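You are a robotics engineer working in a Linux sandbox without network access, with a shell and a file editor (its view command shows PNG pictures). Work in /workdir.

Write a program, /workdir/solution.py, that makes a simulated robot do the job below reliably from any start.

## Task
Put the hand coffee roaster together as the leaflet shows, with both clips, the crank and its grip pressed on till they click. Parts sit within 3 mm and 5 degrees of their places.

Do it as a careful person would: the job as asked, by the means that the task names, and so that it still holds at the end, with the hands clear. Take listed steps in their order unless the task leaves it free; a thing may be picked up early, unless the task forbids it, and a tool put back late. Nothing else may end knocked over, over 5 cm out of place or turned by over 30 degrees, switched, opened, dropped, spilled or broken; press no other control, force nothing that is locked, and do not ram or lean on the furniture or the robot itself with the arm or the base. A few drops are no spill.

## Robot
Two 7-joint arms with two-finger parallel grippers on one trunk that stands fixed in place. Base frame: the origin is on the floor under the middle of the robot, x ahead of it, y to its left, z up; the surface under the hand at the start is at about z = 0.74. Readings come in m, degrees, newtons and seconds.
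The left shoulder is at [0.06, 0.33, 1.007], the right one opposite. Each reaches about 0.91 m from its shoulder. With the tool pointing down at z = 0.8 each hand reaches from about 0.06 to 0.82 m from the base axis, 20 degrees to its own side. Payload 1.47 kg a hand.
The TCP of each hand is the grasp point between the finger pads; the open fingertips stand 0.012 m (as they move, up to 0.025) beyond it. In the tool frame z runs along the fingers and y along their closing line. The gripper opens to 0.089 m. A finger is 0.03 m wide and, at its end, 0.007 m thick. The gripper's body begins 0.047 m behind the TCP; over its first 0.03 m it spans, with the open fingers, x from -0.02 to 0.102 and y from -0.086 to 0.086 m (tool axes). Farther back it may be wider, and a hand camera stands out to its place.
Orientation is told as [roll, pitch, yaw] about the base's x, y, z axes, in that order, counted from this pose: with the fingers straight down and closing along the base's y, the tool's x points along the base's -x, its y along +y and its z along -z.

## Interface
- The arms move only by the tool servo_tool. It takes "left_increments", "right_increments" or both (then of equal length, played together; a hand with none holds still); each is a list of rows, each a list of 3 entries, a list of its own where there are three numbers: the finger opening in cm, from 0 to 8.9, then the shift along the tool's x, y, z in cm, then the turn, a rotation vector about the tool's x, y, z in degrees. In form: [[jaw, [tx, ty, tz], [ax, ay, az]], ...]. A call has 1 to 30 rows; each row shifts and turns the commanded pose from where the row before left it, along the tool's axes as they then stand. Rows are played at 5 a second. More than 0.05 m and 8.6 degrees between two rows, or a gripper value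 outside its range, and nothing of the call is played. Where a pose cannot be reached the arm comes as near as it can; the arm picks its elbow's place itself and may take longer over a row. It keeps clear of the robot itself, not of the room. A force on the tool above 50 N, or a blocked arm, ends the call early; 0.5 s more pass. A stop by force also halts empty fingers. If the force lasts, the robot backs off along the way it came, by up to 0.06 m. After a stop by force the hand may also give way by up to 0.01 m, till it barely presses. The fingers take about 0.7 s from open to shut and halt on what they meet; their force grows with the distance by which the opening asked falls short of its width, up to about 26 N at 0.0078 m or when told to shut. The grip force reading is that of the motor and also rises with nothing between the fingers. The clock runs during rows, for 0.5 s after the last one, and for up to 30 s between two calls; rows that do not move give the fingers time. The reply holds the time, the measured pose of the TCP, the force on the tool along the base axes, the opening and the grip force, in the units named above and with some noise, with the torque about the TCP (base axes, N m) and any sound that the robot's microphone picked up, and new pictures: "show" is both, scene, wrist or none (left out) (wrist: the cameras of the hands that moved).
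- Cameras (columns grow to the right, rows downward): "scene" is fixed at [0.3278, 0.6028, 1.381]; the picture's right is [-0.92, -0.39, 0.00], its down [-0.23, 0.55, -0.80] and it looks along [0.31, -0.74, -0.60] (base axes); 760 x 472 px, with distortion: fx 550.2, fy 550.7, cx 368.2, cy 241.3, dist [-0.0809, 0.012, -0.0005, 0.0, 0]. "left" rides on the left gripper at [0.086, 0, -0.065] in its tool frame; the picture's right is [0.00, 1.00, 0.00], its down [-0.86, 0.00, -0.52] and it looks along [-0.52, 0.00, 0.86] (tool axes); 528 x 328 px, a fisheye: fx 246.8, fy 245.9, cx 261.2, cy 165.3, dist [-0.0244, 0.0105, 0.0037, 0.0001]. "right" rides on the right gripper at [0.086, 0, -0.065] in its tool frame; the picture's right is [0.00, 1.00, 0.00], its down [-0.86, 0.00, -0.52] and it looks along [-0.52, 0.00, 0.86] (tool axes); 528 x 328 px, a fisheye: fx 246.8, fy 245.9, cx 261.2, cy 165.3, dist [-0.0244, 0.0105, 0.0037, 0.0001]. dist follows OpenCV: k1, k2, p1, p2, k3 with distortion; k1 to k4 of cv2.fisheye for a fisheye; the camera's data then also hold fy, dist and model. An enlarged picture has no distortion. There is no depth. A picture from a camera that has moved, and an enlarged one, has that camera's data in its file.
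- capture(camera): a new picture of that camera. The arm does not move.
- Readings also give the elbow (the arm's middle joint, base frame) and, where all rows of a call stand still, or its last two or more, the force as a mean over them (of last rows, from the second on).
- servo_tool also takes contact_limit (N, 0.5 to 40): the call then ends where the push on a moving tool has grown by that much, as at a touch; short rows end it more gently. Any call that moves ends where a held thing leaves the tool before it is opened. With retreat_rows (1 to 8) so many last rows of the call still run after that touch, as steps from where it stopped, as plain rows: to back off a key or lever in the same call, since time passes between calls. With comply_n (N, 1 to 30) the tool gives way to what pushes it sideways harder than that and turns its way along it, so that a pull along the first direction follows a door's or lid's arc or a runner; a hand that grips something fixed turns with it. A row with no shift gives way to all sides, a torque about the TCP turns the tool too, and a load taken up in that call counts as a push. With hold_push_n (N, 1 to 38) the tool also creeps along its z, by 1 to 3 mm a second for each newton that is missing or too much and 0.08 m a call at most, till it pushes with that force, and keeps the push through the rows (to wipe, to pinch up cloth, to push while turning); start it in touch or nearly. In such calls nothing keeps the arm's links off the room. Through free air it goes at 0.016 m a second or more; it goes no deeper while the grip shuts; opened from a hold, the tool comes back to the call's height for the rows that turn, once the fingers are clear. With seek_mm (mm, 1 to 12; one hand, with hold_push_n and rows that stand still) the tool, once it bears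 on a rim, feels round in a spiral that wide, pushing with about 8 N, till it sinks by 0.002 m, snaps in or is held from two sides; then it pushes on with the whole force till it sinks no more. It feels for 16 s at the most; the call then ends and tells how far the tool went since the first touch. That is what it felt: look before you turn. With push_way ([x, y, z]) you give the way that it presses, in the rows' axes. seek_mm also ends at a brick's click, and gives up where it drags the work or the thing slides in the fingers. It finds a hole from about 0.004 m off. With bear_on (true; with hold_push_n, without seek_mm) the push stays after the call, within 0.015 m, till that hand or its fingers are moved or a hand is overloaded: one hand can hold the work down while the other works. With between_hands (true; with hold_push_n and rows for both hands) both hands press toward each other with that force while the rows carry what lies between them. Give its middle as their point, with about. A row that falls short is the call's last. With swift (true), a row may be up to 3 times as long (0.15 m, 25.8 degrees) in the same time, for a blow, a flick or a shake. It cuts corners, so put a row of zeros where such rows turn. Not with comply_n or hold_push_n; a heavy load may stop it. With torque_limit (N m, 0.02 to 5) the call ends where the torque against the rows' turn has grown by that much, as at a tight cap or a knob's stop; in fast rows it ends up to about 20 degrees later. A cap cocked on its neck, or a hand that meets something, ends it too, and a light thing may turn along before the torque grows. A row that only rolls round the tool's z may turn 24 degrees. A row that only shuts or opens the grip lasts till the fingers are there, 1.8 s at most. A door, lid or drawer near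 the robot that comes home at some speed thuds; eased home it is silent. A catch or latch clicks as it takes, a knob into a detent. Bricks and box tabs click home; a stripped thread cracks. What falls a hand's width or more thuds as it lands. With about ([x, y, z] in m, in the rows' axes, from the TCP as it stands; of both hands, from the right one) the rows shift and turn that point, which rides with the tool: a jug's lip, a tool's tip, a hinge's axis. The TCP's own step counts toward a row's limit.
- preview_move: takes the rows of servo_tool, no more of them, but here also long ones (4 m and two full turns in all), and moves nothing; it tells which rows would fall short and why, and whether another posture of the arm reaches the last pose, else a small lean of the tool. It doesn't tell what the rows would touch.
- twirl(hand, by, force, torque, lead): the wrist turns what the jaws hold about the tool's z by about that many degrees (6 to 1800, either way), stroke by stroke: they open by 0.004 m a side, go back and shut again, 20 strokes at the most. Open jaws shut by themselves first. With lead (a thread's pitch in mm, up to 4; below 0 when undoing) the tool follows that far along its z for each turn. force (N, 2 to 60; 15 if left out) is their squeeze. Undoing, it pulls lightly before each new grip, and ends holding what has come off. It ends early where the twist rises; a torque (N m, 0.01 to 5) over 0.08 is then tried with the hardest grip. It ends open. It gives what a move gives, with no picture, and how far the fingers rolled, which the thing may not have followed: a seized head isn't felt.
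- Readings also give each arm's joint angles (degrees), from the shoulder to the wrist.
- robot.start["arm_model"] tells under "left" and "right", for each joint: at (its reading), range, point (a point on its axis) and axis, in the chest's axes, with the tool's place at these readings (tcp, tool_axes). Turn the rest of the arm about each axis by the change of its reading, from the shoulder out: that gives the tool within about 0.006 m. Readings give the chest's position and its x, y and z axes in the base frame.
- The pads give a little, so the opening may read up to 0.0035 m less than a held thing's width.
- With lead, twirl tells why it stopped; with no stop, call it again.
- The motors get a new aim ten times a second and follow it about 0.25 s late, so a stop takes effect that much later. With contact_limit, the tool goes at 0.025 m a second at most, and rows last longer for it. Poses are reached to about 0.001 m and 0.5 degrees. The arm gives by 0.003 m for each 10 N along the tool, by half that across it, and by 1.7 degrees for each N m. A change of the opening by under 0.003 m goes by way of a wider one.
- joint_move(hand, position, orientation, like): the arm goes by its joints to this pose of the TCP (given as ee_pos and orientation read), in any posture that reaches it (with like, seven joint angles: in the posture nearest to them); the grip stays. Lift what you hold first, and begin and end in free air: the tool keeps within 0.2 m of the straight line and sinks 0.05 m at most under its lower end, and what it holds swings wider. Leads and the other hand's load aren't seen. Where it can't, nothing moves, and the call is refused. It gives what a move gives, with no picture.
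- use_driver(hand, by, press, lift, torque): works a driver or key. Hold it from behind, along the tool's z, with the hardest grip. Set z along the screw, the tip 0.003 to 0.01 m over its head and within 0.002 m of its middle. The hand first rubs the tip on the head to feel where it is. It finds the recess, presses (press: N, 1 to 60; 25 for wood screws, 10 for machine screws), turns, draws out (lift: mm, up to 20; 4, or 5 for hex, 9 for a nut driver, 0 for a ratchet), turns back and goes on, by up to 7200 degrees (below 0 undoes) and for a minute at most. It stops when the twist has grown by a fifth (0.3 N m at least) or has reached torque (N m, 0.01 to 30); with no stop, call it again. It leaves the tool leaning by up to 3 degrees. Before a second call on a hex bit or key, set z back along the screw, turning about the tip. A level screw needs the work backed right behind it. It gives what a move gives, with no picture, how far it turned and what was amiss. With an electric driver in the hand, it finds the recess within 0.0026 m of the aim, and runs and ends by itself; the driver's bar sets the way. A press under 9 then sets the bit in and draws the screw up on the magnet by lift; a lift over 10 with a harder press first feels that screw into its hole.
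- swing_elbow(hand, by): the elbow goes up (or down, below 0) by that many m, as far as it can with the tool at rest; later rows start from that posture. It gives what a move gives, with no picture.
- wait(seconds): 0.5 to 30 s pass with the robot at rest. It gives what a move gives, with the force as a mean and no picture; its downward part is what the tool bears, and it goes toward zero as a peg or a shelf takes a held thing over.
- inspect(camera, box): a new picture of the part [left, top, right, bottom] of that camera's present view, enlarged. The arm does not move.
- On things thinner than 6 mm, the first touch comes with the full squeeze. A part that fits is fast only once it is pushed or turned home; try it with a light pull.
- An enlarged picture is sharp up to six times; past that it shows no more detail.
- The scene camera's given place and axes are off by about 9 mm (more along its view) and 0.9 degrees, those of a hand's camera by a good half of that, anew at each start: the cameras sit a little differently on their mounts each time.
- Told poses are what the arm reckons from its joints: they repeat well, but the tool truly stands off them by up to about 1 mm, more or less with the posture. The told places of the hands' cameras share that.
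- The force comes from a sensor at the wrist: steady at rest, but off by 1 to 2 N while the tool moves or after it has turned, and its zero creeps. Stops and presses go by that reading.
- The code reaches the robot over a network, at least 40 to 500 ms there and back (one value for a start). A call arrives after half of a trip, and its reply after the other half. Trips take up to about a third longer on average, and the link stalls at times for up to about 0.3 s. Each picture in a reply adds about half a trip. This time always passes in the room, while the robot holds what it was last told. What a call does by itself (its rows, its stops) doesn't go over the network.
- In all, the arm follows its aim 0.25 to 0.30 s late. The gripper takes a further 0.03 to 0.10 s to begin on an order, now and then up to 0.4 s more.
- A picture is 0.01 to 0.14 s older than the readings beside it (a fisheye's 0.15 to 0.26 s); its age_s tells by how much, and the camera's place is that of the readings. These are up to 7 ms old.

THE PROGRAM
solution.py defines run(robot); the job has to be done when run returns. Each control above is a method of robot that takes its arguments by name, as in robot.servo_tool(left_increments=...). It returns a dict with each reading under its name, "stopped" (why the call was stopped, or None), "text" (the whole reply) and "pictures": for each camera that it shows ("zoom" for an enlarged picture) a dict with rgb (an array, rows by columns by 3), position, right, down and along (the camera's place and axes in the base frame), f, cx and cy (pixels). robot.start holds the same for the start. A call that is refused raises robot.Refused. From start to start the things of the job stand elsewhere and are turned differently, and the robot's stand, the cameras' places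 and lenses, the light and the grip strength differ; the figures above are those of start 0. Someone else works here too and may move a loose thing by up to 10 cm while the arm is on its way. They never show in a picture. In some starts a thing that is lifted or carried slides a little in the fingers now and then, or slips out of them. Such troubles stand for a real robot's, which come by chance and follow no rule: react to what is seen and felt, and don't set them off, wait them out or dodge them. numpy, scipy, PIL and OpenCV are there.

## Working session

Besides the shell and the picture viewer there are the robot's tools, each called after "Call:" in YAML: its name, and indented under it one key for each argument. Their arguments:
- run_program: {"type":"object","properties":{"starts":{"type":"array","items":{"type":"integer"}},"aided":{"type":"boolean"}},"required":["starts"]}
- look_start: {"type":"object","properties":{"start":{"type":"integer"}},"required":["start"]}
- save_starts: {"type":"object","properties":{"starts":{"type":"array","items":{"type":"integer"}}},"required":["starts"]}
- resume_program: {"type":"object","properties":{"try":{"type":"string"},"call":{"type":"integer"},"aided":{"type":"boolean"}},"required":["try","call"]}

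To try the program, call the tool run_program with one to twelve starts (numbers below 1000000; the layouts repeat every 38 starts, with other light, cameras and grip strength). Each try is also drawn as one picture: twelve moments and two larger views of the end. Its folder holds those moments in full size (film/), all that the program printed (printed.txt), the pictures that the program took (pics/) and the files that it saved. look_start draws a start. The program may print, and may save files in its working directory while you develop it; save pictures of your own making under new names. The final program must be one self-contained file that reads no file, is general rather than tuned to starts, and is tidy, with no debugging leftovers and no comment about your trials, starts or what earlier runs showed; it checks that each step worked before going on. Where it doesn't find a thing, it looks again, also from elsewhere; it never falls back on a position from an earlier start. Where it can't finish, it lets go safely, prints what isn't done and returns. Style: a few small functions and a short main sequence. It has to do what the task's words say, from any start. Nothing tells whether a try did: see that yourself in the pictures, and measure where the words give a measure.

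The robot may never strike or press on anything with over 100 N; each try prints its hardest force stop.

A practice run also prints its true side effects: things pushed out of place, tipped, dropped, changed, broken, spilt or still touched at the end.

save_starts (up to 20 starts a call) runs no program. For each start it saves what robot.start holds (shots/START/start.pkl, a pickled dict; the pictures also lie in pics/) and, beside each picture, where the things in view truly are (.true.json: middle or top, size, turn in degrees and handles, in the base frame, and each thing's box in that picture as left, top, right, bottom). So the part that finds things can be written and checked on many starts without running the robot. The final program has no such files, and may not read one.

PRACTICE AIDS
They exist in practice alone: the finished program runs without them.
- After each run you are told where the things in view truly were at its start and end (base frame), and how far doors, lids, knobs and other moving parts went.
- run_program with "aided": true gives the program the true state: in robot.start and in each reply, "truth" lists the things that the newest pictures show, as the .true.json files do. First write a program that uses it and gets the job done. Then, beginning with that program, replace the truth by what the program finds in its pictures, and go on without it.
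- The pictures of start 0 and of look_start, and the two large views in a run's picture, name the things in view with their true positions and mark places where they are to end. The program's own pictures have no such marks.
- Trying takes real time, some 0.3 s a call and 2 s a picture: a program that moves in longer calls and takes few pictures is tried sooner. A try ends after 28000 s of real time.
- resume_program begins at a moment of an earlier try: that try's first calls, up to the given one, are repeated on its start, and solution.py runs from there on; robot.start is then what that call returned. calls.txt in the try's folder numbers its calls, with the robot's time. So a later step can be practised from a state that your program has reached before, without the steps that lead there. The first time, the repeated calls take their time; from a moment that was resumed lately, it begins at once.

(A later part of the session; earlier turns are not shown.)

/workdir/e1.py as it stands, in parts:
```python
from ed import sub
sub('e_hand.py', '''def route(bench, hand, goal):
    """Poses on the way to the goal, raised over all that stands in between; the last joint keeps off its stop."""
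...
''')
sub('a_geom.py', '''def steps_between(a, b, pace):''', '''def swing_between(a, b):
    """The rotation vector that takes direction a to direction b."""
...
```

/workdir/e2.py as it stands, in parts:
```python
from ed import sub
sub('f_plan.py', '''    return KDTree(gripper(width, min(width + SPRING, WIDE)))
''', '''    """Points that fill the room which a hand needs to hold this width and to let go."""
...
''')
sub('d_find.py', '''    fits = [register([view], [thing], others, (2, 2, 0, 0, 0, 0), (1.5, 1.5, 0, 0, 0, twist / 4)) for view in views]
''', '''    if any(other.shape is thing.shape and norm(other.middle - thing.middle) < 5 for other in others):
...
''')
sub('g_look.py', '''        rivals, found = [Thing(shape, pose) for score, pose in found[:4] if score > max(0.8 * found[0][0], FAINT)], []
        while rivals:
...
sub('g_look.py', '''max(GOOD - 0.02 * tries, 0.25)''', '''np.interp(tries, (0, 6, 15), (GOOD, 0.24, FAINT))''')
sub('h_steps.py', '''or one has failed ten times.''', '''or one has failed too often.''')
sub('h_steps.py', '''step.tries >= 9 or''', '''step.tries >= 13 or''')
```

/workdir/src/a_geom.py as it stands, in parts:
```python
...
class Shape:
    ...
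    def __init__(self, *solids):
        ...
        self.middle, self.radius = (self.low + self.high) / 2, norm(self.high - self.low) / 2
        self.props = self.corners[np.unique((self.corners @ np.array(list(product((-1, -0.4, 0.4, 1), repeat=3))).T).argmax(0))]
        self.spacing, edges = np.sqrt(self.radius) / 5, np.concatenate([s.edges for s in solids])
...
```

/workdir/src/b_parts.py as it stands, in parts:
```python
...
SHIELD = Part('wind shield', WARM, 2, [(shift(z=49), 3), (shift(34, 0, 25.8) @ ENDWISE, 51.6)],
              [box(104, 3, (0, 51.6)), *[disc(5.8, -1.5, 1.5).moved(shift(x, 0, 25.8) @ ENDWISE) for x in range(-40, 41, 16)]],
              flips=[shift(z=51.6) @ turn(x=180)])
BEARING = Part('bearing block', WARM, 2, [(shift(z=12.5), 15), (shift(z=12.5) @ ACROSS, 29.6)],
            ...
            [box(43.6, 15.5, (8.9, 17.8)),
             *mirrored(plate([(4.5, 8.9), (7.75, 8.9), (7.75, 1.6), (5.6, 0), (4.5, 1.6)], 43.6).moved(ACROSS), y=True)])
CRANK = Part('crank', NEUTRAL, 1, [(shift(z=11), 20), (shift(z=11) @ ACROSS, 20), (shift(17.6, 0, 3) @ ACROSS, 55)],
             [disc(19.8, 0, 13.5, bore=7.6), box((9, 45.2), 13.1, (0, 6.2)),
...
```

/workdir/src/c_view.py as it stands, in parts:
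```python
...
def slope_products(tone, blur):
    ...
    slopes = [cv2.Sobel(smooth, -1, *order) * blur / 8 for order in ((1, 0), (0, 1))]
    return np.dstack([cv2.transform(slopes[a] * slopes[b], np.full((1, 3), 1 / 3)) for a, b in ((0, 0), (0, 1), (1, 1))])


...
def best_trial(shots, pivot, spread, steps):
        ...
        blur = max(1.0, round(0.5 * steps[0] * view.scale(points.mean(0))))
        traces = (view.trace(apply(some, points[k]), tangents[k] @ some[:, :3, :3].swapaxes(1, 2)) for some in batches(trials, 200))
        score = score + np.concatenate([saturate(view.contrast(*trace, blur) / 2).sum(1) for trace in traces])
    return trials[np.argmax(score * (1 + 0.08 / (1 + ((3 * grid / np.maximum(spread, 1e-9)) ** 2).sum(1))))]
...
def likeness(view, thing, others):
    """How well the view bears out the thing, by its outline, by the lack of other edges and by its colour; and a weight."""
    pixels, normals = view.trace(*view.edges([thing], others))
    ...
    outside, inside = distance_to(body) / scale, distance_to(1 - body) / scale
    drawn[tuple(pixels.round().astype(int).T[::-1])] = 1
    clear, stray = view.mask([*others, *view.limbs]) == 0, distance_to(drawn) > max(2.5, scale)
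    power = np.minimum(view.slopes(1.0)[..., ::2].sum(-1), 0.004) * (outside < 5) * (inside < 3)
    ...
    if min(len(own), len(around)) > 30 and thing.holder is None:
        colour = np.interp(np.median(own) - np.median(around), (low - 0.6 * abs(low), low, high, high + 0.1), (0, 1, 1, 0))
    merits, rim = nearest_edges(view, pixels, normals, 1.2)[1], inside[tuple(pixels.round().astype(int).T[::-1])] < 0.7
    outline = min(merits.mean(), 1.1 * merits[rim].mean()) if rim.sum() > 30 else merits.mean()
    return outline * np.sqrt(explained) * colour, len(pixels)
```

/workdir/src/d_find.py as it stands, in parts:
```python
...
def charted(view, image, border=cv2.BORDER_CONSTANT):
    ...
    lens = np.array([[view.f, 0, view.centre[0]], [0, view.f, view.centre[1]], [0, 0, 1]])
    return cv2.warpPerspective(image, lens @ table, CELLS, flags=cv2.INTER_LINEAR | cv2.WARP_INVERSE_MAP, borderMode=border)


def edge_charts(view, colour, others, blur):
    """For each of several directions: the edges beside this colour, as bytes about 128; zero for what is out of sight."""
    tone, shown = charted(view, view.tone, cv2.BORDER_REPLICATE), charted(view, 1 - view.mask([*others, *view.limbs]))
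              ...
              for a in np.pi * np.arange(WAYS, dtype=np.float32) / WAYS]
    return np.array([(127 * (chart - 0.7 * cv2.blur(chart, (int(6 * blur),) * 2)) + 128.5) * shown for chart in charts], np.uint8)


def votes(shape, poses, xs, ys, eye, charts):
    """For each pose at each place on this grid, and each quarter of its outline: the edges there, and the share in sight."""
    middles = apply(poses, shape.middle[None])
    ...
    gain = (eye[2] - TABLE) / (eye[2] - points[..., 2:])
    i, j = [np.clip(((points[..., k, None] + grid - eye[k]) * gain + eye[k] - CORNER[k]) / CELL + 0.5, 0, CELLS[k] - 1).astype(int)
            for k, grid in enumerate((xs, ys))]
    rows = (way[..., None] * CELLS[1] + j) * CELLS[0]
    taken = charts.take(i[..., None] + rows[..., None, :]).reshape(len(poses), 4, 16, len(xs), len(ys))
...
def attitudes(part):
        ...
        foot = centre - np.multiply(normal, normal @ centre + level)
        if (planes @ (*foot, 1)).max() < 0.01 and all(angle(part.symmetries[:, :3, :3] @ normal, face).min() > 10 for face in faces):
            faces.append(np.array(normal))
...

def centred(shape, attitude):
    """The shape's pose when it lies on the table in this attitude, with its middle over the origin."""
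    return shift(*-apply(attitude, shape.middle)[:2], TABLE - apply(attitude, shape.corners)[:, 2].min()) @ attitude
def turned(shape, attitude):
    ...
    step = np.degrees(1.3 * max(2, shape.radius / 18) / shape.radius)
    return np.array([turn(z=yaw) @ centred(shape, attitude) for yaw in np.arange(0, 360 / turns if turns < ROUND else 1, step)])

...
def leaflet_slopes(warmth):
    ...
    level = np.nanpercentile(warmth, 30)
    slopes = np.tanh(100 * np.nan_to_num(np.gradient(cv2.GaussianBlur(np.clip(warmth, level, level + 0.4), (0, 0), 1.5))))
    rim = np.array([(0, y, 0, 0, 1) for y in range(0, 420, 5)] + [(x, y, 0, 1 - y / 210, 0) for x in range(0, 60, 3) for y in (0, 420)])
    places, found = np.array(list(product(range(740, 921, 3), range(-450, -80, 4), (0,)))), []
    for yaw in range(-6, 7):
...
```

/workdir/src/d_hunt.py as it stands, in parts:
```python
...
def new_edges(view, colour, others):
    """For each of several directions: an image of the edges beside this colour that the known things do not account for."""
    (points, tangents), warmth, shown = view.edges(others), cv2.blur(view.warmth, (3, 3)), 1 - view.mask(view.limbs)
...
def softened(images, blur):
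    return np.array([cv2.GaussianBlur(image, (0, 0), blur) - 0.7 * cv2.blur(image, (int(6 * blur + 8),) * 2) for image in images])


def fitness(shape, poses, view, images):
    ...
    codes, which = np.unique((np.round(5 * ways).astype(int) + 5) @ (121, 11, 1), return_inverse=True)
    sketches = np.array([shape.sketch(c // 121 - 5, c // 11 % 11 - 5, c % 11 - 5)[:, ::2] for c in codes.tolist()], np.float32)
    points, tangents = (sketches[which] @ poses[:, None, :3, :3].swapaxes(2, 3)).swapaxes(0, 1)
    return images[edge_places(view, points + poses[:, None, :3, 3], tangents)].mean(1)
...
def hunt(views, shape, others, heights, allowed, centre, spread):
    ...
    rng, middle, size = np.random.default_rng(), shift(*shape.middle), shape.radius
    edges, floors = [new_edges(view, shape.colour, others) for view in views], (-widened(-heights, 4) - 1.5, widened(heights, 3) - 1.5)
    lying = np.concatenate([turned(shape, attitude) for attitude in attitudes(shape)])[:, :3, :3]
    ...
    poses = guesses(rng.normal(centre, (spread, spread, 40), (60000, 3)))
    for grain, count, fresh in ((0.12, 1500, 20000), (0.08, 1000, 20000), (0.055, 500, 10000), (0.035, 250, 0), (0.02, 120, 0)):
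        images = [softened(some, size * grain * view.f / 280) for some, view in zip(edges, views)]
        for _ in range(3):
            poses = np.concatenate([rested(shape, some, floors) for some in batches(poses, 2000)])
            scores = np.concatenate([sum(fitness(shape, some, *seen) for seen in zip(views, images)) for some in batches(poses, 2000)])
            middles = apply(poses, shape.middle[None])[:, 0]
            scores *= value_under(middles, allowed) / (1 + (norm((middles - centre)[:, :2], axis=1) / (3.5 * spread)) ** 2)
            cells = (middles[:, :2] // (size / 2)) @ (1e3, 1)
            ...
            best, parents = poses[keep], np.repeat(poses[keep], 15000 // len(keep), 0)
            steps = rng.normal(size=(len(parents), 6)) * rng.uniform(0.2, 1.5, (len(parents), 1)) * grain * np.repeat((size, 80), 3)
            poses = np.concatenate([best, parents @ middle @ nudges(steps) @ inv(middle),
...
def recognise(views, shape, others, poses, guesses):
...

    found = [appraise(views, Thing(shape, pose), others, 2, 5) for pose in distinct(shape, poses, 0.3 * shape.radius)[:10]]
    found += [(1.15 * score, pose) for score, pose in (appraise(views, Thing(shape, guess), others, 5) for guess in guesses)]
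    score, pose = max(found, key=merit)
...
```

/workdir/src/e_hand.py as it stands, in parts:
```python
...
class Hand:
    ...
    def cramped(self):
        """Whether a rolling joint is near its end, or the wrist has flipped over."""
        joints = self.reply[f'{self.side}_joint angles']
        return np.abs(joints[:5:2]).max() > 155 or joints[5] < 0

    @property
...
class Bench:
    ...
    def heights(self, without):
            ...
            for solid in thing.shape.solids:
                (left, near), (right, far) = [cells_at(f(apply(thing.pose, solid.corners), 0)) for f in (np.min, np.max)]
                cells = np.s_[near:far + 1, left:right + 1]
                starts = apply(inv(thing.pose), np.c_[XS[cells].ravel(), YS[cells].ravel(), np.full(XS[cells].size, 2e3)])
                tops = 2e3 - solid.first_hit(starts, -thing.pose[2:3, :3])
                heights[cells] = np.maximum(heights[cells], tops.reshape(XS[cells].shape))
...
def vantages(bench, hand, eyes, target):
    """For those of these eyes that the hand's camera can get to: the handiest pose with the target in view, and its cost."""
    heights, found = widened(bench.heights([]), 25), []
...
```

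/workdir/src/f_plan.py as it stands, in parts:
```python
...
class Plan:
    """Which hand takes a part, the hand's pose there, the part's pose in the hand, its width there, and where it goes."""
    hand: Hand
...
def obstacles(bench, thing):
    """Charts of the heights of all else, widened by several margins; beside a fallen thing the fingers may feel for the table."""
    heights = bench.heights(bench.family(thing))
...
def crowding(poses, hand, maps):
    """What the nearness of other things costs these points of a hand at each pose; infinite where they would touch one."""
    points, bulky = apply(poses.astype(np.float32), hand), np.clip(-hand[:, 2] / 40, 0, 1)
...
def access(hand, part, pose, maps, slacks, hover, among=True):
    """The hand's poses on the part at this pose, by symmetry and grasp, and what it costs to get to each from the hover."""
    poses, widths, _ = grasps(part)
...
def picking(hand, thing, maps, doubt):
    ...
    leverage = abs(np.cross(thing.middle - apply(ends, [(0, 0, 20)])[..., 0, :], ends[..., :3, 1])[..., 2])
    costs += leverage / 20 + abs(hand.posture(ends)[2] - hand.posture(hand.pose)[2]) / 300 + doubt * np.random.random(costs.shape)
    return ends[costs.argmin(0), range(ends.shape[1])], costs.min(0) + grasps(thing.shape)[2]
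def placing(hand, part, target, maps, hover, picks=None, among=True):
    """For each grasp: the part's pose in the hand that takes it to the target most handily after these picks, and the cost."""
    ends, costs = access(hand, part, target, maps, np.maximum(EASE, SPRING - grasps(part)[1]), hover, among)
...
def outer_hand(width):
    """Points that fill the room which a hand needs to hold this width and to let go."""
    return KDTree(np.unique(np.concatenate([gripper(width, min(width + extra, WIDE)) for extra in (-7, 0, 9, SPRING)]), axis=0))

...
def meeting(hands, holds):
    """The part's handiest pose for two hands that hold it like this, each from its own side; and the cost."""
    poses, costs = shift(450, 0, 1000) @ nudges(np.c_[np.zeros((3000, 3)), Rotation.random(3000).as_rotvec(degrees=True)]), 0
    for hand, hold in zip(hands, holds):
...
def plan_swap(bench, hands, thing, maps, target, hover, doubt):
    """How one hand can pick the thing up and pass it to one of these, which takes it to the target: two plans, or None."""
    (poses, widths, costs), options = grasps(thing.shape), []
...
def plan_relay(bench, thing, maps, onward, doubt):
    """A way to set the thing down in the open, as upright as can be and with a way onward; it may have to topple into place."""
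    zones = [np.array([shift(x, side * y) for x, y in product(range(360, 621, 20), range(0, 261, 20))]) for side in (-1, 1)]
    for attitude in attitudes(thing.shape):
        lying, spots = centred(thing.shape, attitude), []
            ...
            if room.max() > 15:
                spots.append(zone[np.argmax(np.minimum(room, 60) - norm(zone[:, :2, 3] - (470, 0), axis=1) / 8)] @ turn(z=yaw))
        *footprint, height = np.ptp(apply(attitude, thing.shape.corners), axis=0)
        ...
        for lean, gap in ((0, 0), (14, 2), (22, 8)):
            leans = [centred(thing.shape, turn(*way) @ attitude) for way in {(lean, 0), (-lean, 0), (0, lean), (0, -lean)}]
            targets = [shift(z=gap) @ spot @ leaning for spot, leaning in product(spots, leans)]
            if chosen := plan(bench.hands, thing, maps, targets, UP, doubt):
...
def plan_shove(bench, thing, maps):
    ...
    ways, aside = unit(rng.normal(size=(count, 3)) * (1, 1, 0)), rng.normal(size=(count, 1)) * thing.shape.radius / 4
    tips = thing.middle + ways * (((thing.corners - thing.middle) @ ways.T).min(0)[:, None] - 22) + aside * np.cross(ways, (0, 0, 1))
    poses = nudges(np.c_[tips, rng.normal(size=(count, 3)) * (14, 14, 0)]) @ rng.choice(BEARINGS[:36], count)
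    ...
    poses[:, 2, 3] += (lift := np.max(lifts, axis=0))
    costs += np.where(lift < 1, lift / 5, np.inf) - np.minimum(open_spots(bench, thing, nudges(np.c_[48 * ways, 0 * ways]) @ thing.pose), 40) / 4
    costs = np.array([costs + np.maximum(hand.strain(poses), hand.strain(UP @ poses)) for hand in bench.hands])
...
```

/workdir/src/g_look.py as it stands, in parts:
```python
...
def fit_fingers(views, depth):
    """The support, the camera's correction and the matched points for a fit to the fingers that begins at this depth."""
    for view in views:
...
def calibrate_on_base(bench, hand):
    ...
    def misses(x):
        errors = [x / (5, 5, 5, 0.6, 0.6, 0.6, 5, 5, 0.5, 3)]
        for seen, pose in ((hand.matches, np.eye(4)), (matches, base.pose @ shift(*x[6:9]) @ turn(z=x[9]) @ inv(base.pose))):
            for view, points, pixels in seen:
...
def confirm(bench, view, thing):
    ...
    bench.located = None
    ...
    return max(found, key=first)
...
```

```bash
cd /workdir && cat > e3.py <<'EOF'
from ed import sub
sub('e_hand.py', '''        """Whether a rolling joint is near its end, or the wrist has flipped over."""
        joints = self.reply[f'{self.side}_joint angles']
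        return np.abs(joints[:5:2]).max() > 155 or joints[5] < 0
''', '''        """Whether a rolling joint is near its end, the wrist has flipped over, or the arm lies on its side."""
        joints = self.reply[f'{self.side}_joint angles']
        return np.abs(joints[:5:2]).max() > 155 or joints[5] < 0 or abs(joints[2]) > 85 and self.pose[2, 2] > -0.7
''')
R = {
'a_geom.py': [("        self.props = self.corners[np.unique((self.corners @ np.array(list(product((-1, -0.4, 0.4, 1), repeat=3))).T).argmax(0))]",
"        ways = np.array(list(product((-1, -0.4, 0.4, 1), repeat=3)))\n        self.props = self.corners[np.unique((self.corners @ ways.T).argmax(0))]")],
'b_parts.py': [("[box(104, 3, (0, 51.6)), *[disc", "[box(104, 3, (0, 51.6)),\n               *[disc"),
("(4.5, 1.6)], 43.6).moved(ACROSS), y=True)])", "(4.5, 1.6)], 43.6).moved(ACROSS),\n                       y=True)])")],
'c_view.py': [("np.full((1, 3), 1 / 3)) for a, b in", "np.full((1, 3), 1 / 3))\n                      for a, b in"),
(".swapaxes(1, 2)) for some in batches(trials, 200))", ".swapaxes(1, 2))\n                  for some in batches(trials, 200))"),
('"""How well the view bears out the thing, by its outline, by the lack of other edges and by its colour; and a weight."""', '"""How well the view bears out the thing, by its outline, the lack of other edges and its colour; and a weight."""'),
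("        colour = np.interp(np.median(own) - np.median(around), (low", "        warmer = np.median(own) - np.median(around)\n        colour = np.interp(warmer, (low"),
("    merits, rim = nearest_edges(view, pixels, normals, 1.2)[1], inside[tuple(pixels.round().astype(int).T[::-1])] < 0.7\n", "    merits, rim = nearest_edges(view, pixels, normals, 1.2)[1], inside[cells] < 0.7\n"),
("    drawn[tuple(pixels.round().astype(int).T[::-1])] = 1\n", "    cells = tuple(pixels.round().astype(int).T[::-1])\n    drawn[cells] = 1\n")],
'd_find.py': [("cv2.WARP_INVERSE_MAP, borderMode=border)", "cv2.WARP_INVERSE_MAP,\n                               borderMode=border)"),
('"""For each of several directions: the edges beside this colour, as bytes about 128; zero for what is out of sight."""', '"""For several directions: the edges beside this colour, as bytes about 128; zero for what is out of sight."""'),
("+ 128.5) * shown for chart in charts], np.uint8)", "+ 128.5) * shown\n                     for chart in charts], np.uint8)"),
('"""For each pose at each place on this grid, and each quarter of its outline: the edges there, and the share in sight."""', '"""For each pose at each place on this grid, and each quarter of its outline: its edges and its share in sight."""'),
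("""    i, j = [np.clip(((points[..., k, None] + grid - eye[k]) * gain + eye[k] - CORNER[k]) / CELL + 0.5, 0, CELLS[k] - 1).astype(int)
            for k, grid in enumerate((xs, ys))]
""", """    spots = [(points[..., k, None] + grid - eye[k]) * gain + eye[k] - CORNER[k] for k, grid in enumerate((xs, ys))]
    i, j = [np.clip(spot / CELL + 0.5, 0, count - 1).astype(int) for spot, count in zip(spots, CELLS)]
"""),
("        if (planes @ (*foot, 1)).max() < 0.01 and all(angle(part.symmetries[:, :3, :3] @ normal, face).min() > 10 for face in faces):",
 "        is_new = all(angle(part.symmetries[:, :3, :3] @ normal, face).min() > 10 for face in faces)\n        if is_new and (planes @ (*foot, 1)).max() < 0.01:"),
("centred(shape, attitude) for yaw in np.arange", "centred(shape, attitude)\n                     for yaw in np.arange"),
("    slopes = np.tanh(100 * np.nan_to_num(np.gradient(cv2.GaussianBlur(np.clip(warmth, level, level + 0.4), (0, 0), 1.5))))",
 "    smooth = cv2.GaussianBlur(np.clip(warmth, level, level + 0.4), (0, 0), 1.5)\n    slopes = np.tanh(100 * np.nan_to_num(np.gradient(smooth)))"),
("for y in range(0, 420, 5)] + [(x,", "for y in range(0, 420, 5)]\n                   + [(x,")],
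'd_hunt.py': [('"""For each of several directions: an image of the edges beside this colour that the known things do not account for."""', '"""For several directions: an image of the edges beside this colour that the known things do not account for."""'),
("(int(6 * blur + 8),) * 2) for image in images])", "(int(6 * blur + 8),) * 2)\n                     for image in images])"),
("[:, ::2] for c in codes.tolist()]", "[:, ::2]\n                         for c in codes.tolist()]"),
("    edges, floors = [new_edges(view, shape.colour, others) for view in views], (-widened(-heights, 4) - 1.5, widened(heights, 3) - 1.5)",
 "    edges = [new_edges(view, shape.colour, others) for view in views]\n    floors = -widened(-heights, 4) - 1.5, widened(heights, 3) - 1.5"),
("(0.055, 500, 10000), (0.035", "(0.055, 500, 10000),\n                                (0.035"),
("in zip(views, images)) for some in batches(poses, 2000)])", "in zip(views, images))\n                                     for some in batches(poses, 2000)])"),
("            scores *= value_under(middles, allowed) / (1 + (norm((middles - centre)[:, :2], axis=1) / (3.5 * spread)) ** 2)",
 "            remoteness = norm((middles - centre)[:, :2], axis=1) / (3.5 * spread)\n            scores *= value_under(middles, allowed) / (1 + remoteness ** 2)"),
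("            steps = rng.normal(size=(len(parents), 6)) * rng.uniform(0.2, 1.5, (len(parents), 1)) * grain * np.repeat((size, 80), 3)",
 "            strides = rng.uniform(0.2, 1.5, (len(parents), 1)) * grain * np.repeat((size, 80), 3)\n            steps = rng.normal(size=strides.shape) * strides"),
("others, 2, 5) for pose in distinct", "others, 2, 5)\n             for pose in distinct"),
("    found += [(1.15 * score, pose) for score, pose in (appraise(views, Thing(shape, guess), others, 5) for guess in guesses)]",
 "    guessed = [appraise(views, Thing(shape, guess), others, 5) for guess in guesses]\n    found += [(1.15 * score, pose) for score, pose in guessed]")],
'e_hand.py': [("                (left, near), (right, far) = [cells_at(f(apply(thing.pose, solid.corners), 0)) for f in (np.min, np.max)]",
 "                corners = cells_at(apply(thing.pose, solid.corners))\n                (left, near), (right, far) = corners.min(0), corners.max(0)"),
("                starts = apply(inv(thing.pose), np.c_[XS[cells].ravel(), YS[cells].ravel(), np.full(XS[cells].size, 2e3)])\n                tops = 2e3 - solid.first_hit(starts, -thing.pose[2:3, :3])",
 "                starts = np.c_[XS[cells].ravel(), YS[cells].ravel(), np.full(XS[cells].size, 2e3)]\n                tops = 2e3 - solid.first_hit(apply(inv(thing.pose), starts), -thing.pose[2:3, :3])"),
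('"""For those of these eyes that the hand\'s camera can get to: the handiest pose with the target in view, and its cost."""', '"""For those eyes that the hand\'s camera can get to: the handiest pose with the target in view, and its cost."""')],
'f_plan.py': [('"""Which hand takes a part, the hand\'s pose there, the part\'s pose in the hand, its width there, and where it goes."""', '"""Which hand takes a part, the hand\'s pose there, the part\'s pose and width in the hand, and where it goes."""'),
('"""Charts of the heights of all else, widened by several margins; beside a fallen thing the fingers may feel for the table."""', '"""Charts of the heights of all else, widened by several margins; by a fallen thing the table may be touched."""'),
('"""What the nearness of other things costs these points of a hand at each pose; infinite where they would touch one."""', '"""What the nearness of other things costs these points of a hand at each pose; infinite where they touch one."""'),
('"""The hand\'s poses on the part at this pose, by symmetry and grasp, and what it costs to get to each from the hover."""', '"""The hand\'s poses on the part at this pose, by symmetry and grasp, and the cost of coming from the hover."""'),
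("/ 300 + doubt * np.random.random(costs.shape)", "/ 300\n    costs += doubt * np.random.random(costs.shape)"),
('"""For each grasp: the part\'s pose in the hand that takes it to the target most handily after these picks, and the cost."""', '"""For each grasp: the part\'s handiest pose in the hand for the target after these picks, and the cost."""'),
("    return KDTree(np.unique(np.concatenate([gripper(width, min(width + extra, WIDE)) for extra in (-7, 0, 9, SPRING)]), axis=0))",
 "    points = np.concatenate([gripper(width, min(width + extra, WIDE)) for extra in (-7, 0, 9, SPRING)])\n    return KDTree(np.unique(points, axis=0))"),
("    poses, costs = shift(450, 0, 1000) @ nudges(np.c_[np.zeros((3000, 3)), Rotation.random(3000).as_rotvec(degrees=True)]), 0",
 "    turns = Rotation.random(3000).as_rotvec(degrees=True)\n    poses, costs = shift(450, 0, 1000) @ nudges(np.c_[np.zeros_like(turns), turns]), 0"),
('"""How one hand can pick the thing up and pass it to one of these, which takes it to the target: two plans, or None."""', '"""Two plans, or None: one hand picks the thing up and passes it to one of these, which takes it to the target."""'),
('"""A way to set the thing down in the open, as upright as can be and with a way onward; it may have to topple into place."""', '"""A way to set the thing down in the open, as upright as can be and with a way onward; it may have to topple."""'),
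("range(0, 261, 20))]) for side in (-1, 1)]", "range(0, 261, 20))])\n             for side in (-1, 1)]"),
("                spots.append(zone[np.argmax(np.minimum(room, 60) - norm(zone[:, :2, 3] - (470, 0), axis=1) / 8)] @ turn(z=yaw))",
 "                merits = np.minimum(room, 60) - norm(zone[:, :2, 3] - (470, 0), axis=1) / 8\n                spots.append(zone[merits.argmax()] @ turn(z=yaw))"),
("@ attitude) for way in {(lean", "@ attitude)\n                     for way in {(lean"),
("    tips = thing.middle + ways * (((thing.corners - thing.middle) @ ways.T).min(0)[:, None] - 22) + aside * np.cross(ways, (0, 0, 1))",
 "    behind = ((thing.corners - thing.middle) @ ways.T).min(0)[:, None] - 22\n    tips = thing.middle + behind * ways + aside * np.cross(ways, (0, 0, 1))"),
("    costs += np.where(lift < 1, lift / 5, np.inf) - np.minimum(open_spots(bench, thing, nudges(np.c_[48 * ways, 0 * ways]) @ thing.pose), 40) / 4",
 "    room = open_spots(bench, thing, nudges(np.c_[48 * ways, 0 * ways]) @ thing.pose)\n    costs += np.where(lift < 1, lift / 5, np.inf) - np.minimum(room, 40) / 4")],
'g_look.py': [('"""The support, the camera\'s correction and the matched points for a fit to the fingers that begins at this depth."""', '"""The support, the camera\'s correction and the matched points of a fit to the fingers, begun at this depth."""'),
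("        for seen, pose in ((hand.matches, np.eye(4)), (matches, base.pose @ shift(*x[6:9]) @ turn(z=x[9]) @ inv(base.pose))):",
 "        base_motion = base.pose @ shift(*x[6:9]) @ turn(z=x[9]) @ inv(base.pose)\n        for seen, pose in ((hand.matches, np.eye(4)), (matches, base_motion)):"),
("    score, pose = appraise([view], Thing(bench.whole(root), root.pose), bench.rest(bench.family(root)), 3 if just_located is root else 8)",
 "    reach = 3 if just_located is root else 8\n    score, pose = appraise([view], Thing(bench.whole(root), root.pose), bench.rest(bench.family(root)), reach)"),
('"""The score and pose with which close views show the thing in any attitude, at the likeliest places of these views."""', '"""The score and pose with which close views show the thing in any attitude, at the likeliest places in sight."""'),
("            found.append(recognise(close, shape, others, hunt(close, shape, others, heights, bench.table, place, 10), near))",
 "            hunted = hunt(close, shape, others, heights, bench.table, place, 10)\n            found.append(recognise(close, shape, others, hunted, near))"),
("range(-320, 321, 160)), key=lambda", "range(-320, 321, 160)),\n                     key=lambda")],
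'h_steps.py': [('"""Comes to the pose by way of this shift and shuts the fingers on what is this wide; their tips may touch the table."""', '"""Comes to the pose by way of this shift and shuts on what is this wide; the fingertips may touch the table."""'),
("set(others) - {thing}, (7, 0, 7, 0, 10, 0),\n                               (1, 1, 1, 0.4, 1, 0.4), pivot=hand.pose @ shift(z=fingertip(hand.gap) - 6))",
 "set(others) - {thing},\n                               (7, 0, 7, 0, 10, 0), (1, 1, 1, 0.4, 1, 0.4), hand.pose @ shift(z=fingertip(hand.gap) - 6))"),
('"""Gets the thing into a hand so that it can go into its seat; it may first have to be passed on, laid otherwise or pushed clear."""', '"""Gets the thing into a hand, fit for its seat; it may first be passed on, laid otherwise or pushed clear."""'),
("        return doubt + 0.2 / norm(np.cross(unit(eye - point), unit(own - point))) + post[1] / 100 + norm(eye - point) / 1500",
 "        parallax = norm(np.cross(unit(eye - point), unit(own - point)))\n        return doubt + 0.2 / parallax + post[1] / 100 + norm(eye - point) / 1500"),
("        motion, _ = register(views, [thing], bench.things, np.r_[6 * ways, 0, 0, 0], np.r_[0.5 + 1.5 * ways, 0, 0, 0], middle)",
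 "        spread, freedom = np.r_[6 * ways, 0, 0, 0], np.r_[0.5 + 1.5 * ways, 0, 0, 0]\n        motion, _ = register(views, [thing], bench.things, spread, freedom, middle)")],
}
for f, pairs in R.items():
    for a, b in pairs:
        try: sub(f, a, b)
        except BaseException as e: print('FAIL', f, a[:60], e)
EOF
python3 e3.py; ./build.sh final; grep -n '.\{121,\}' solution.py; python3 lint.py; diff <(cat old/src_020/[a-h]_*.py) <(cat src/[a-h]_*.py) | grep -c '^>' ; cat build.sh; cat mock.py | head -60
```

```text
1597:                               (7, 0, 7, 0, 10, 0), (1, 1, 1, 0.4, 1, 0.4), hand.pose @ shift(z=fingertip(hand.gap) - 6))
unused imports []
attrs never read set()
133
#!/bin/bash
# [EXTRA=src/z_drop.py] build.sh [final | state.pkl [until]]
cd /workdir
if [ "$1" = final ]; then cat src/[a-h]_*.py > solution.py; else
cat src/[a-h]_*.py src/z_dev.py $EXTRA > solution.py
echo "_RESUME, _UNTIL = '$1', ${2:-None}" >> solution.py; [ -n "$CHANCE" ] && echo "_S['chance'] = $CHANCE" >> solution.py; fi
python3 -m py_compile solution.py && python3 -m pyflakes solution.py 2>/dev/null | head
# kinematic mock with stubbed vision: finds Python errors and planning dead ends
exec(open('t32.py').read())
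import sys,random,traceback
class Mock:
    class Refused(Exception): pass
    def __init__(s,start=0):
        s.start=pickle.load(open(f'/workdir/shots/{start}/start.pkl','rb'));s.r=dict(s.start);s.bench=None;s.n=0
        s.p={h:Hand(s,h).pose for h in('left','right')}
        s.noise=np.random.randint(100,110,(132,132,3)).astype(np.uint8)
    def reply(s,text=''):
        s.n+=1
        for h,p in s.p.items():
            s.r[h+'_ee_pos']=(p[:3,3]/1000).tolist();s.r[h+'_orientation']=Rotation.from_matrix((p@DOWN)[:3,:3]).as_euler('xyz',degrees=True).tolist()
        s.r['text']=text;s.r['stopped']=None;return dict(s.r)
    def servo_tool(s,**k):
        for i,h in enumerate(('left','right')):
            for jaw,t,a in k.get(h+'_increments',[]):
                assert norm(t)<5.01 and norm(a)<8.6,(t,a)
                s.p[h]=s.p[h]@nudge(np.r_[10*np.array(t),a]);s.r[h+'_finger_gap']=(jaw/100 or s.bench.hands[i].width/1000)
        who=[f.name for f in traceback.extract_stack()]
        return s.reply('heard: pop' if 'recentre' in who and sum(h.snaps-h.pops for h in s.bench.hands)>0 and random.random()<P/8 else 'heard: snap' if 'press' in who and 'take_hold' not in who and random.random()<(.3 if 'tap' in who else .07) else '')
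    def joint_move(s,hand,position,orientation,like):
        s.p[hand]=frame(1000*np.array(position),Rotation.from_euler('xyz',orientation,degrees=True).as_matrix())@DOWN;s.r[hand+'_joint angles']=like;return s.reply()
    def inspect(s,camera,box):
        c=s.p[camera]@MOUNT
        return dict(text='',pictures=dict(zoom=dict(rgb=s.noise,f=80,cx=66,cy=66,position=c[:3,3]/1000,right=c[:3,0],down=c[:3,1],along=c[:3,2])))
P=0
def register(views,things,others,spread,freedom,pivot=None): return shift(*np.random.normal(size=2)*2*(sys._getframe(1).f_code.co_name=='recentre')),(.8 if random.random()>P else .1)
def appraise(views,thing,others,reach=3,tilt=0): return (.6 if random.random()>P else .1),thing.pose
def hunt(views,shape,others,heights,allowed,centre,spread):
    A=attitudes(shape);return np.array([shift(*centre[:2])@turn(z=random.random()*360)@centred(shape,random.choice([A[0],*A]))])
def recognise(views,shape,others,poses,guesses): return .6,poses[0]
_ti=Exception.__init__
def _t(self,x): _ti(self,x);print('   T:',x)
Trouble.__init__=_t
_th=take_hold
def take_hold(b,h,p,w): print('[hold',h.side,w,offset(inv(b.base.pose)@p@DOWN).round(),']');_th(b,h,p,w)
def setup(run,k=0):
    b,tag=restore(sorted(glob.glob(f'runs/{run}/state*.pkl'))[k]);m=Mock();m.bench=b;b.hands=[Hand(m,h) for h in('left','right')]
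    b.table=(XS>300)&(YS>-400)&(b.ground<TABLE+60)
    for h in b.hands: h.unfold(h.spun(shift(310,420*h.sign,1000)@DOWN,-120*h.sign))
    b.steps=[replace(s) for s in LEAFLET];allot(b);b.steps[0].done=True
    return b,m
if __name__=='__main__':
    P=float(sys.argv[1])
    for run in sys.argv[2:]:
        b,m=setup(run);t=time.time()
        assemble(b);print('done',m.n,'%.0f'%(time.time()-t),[s.tries for s in b.steps])
        print()
```

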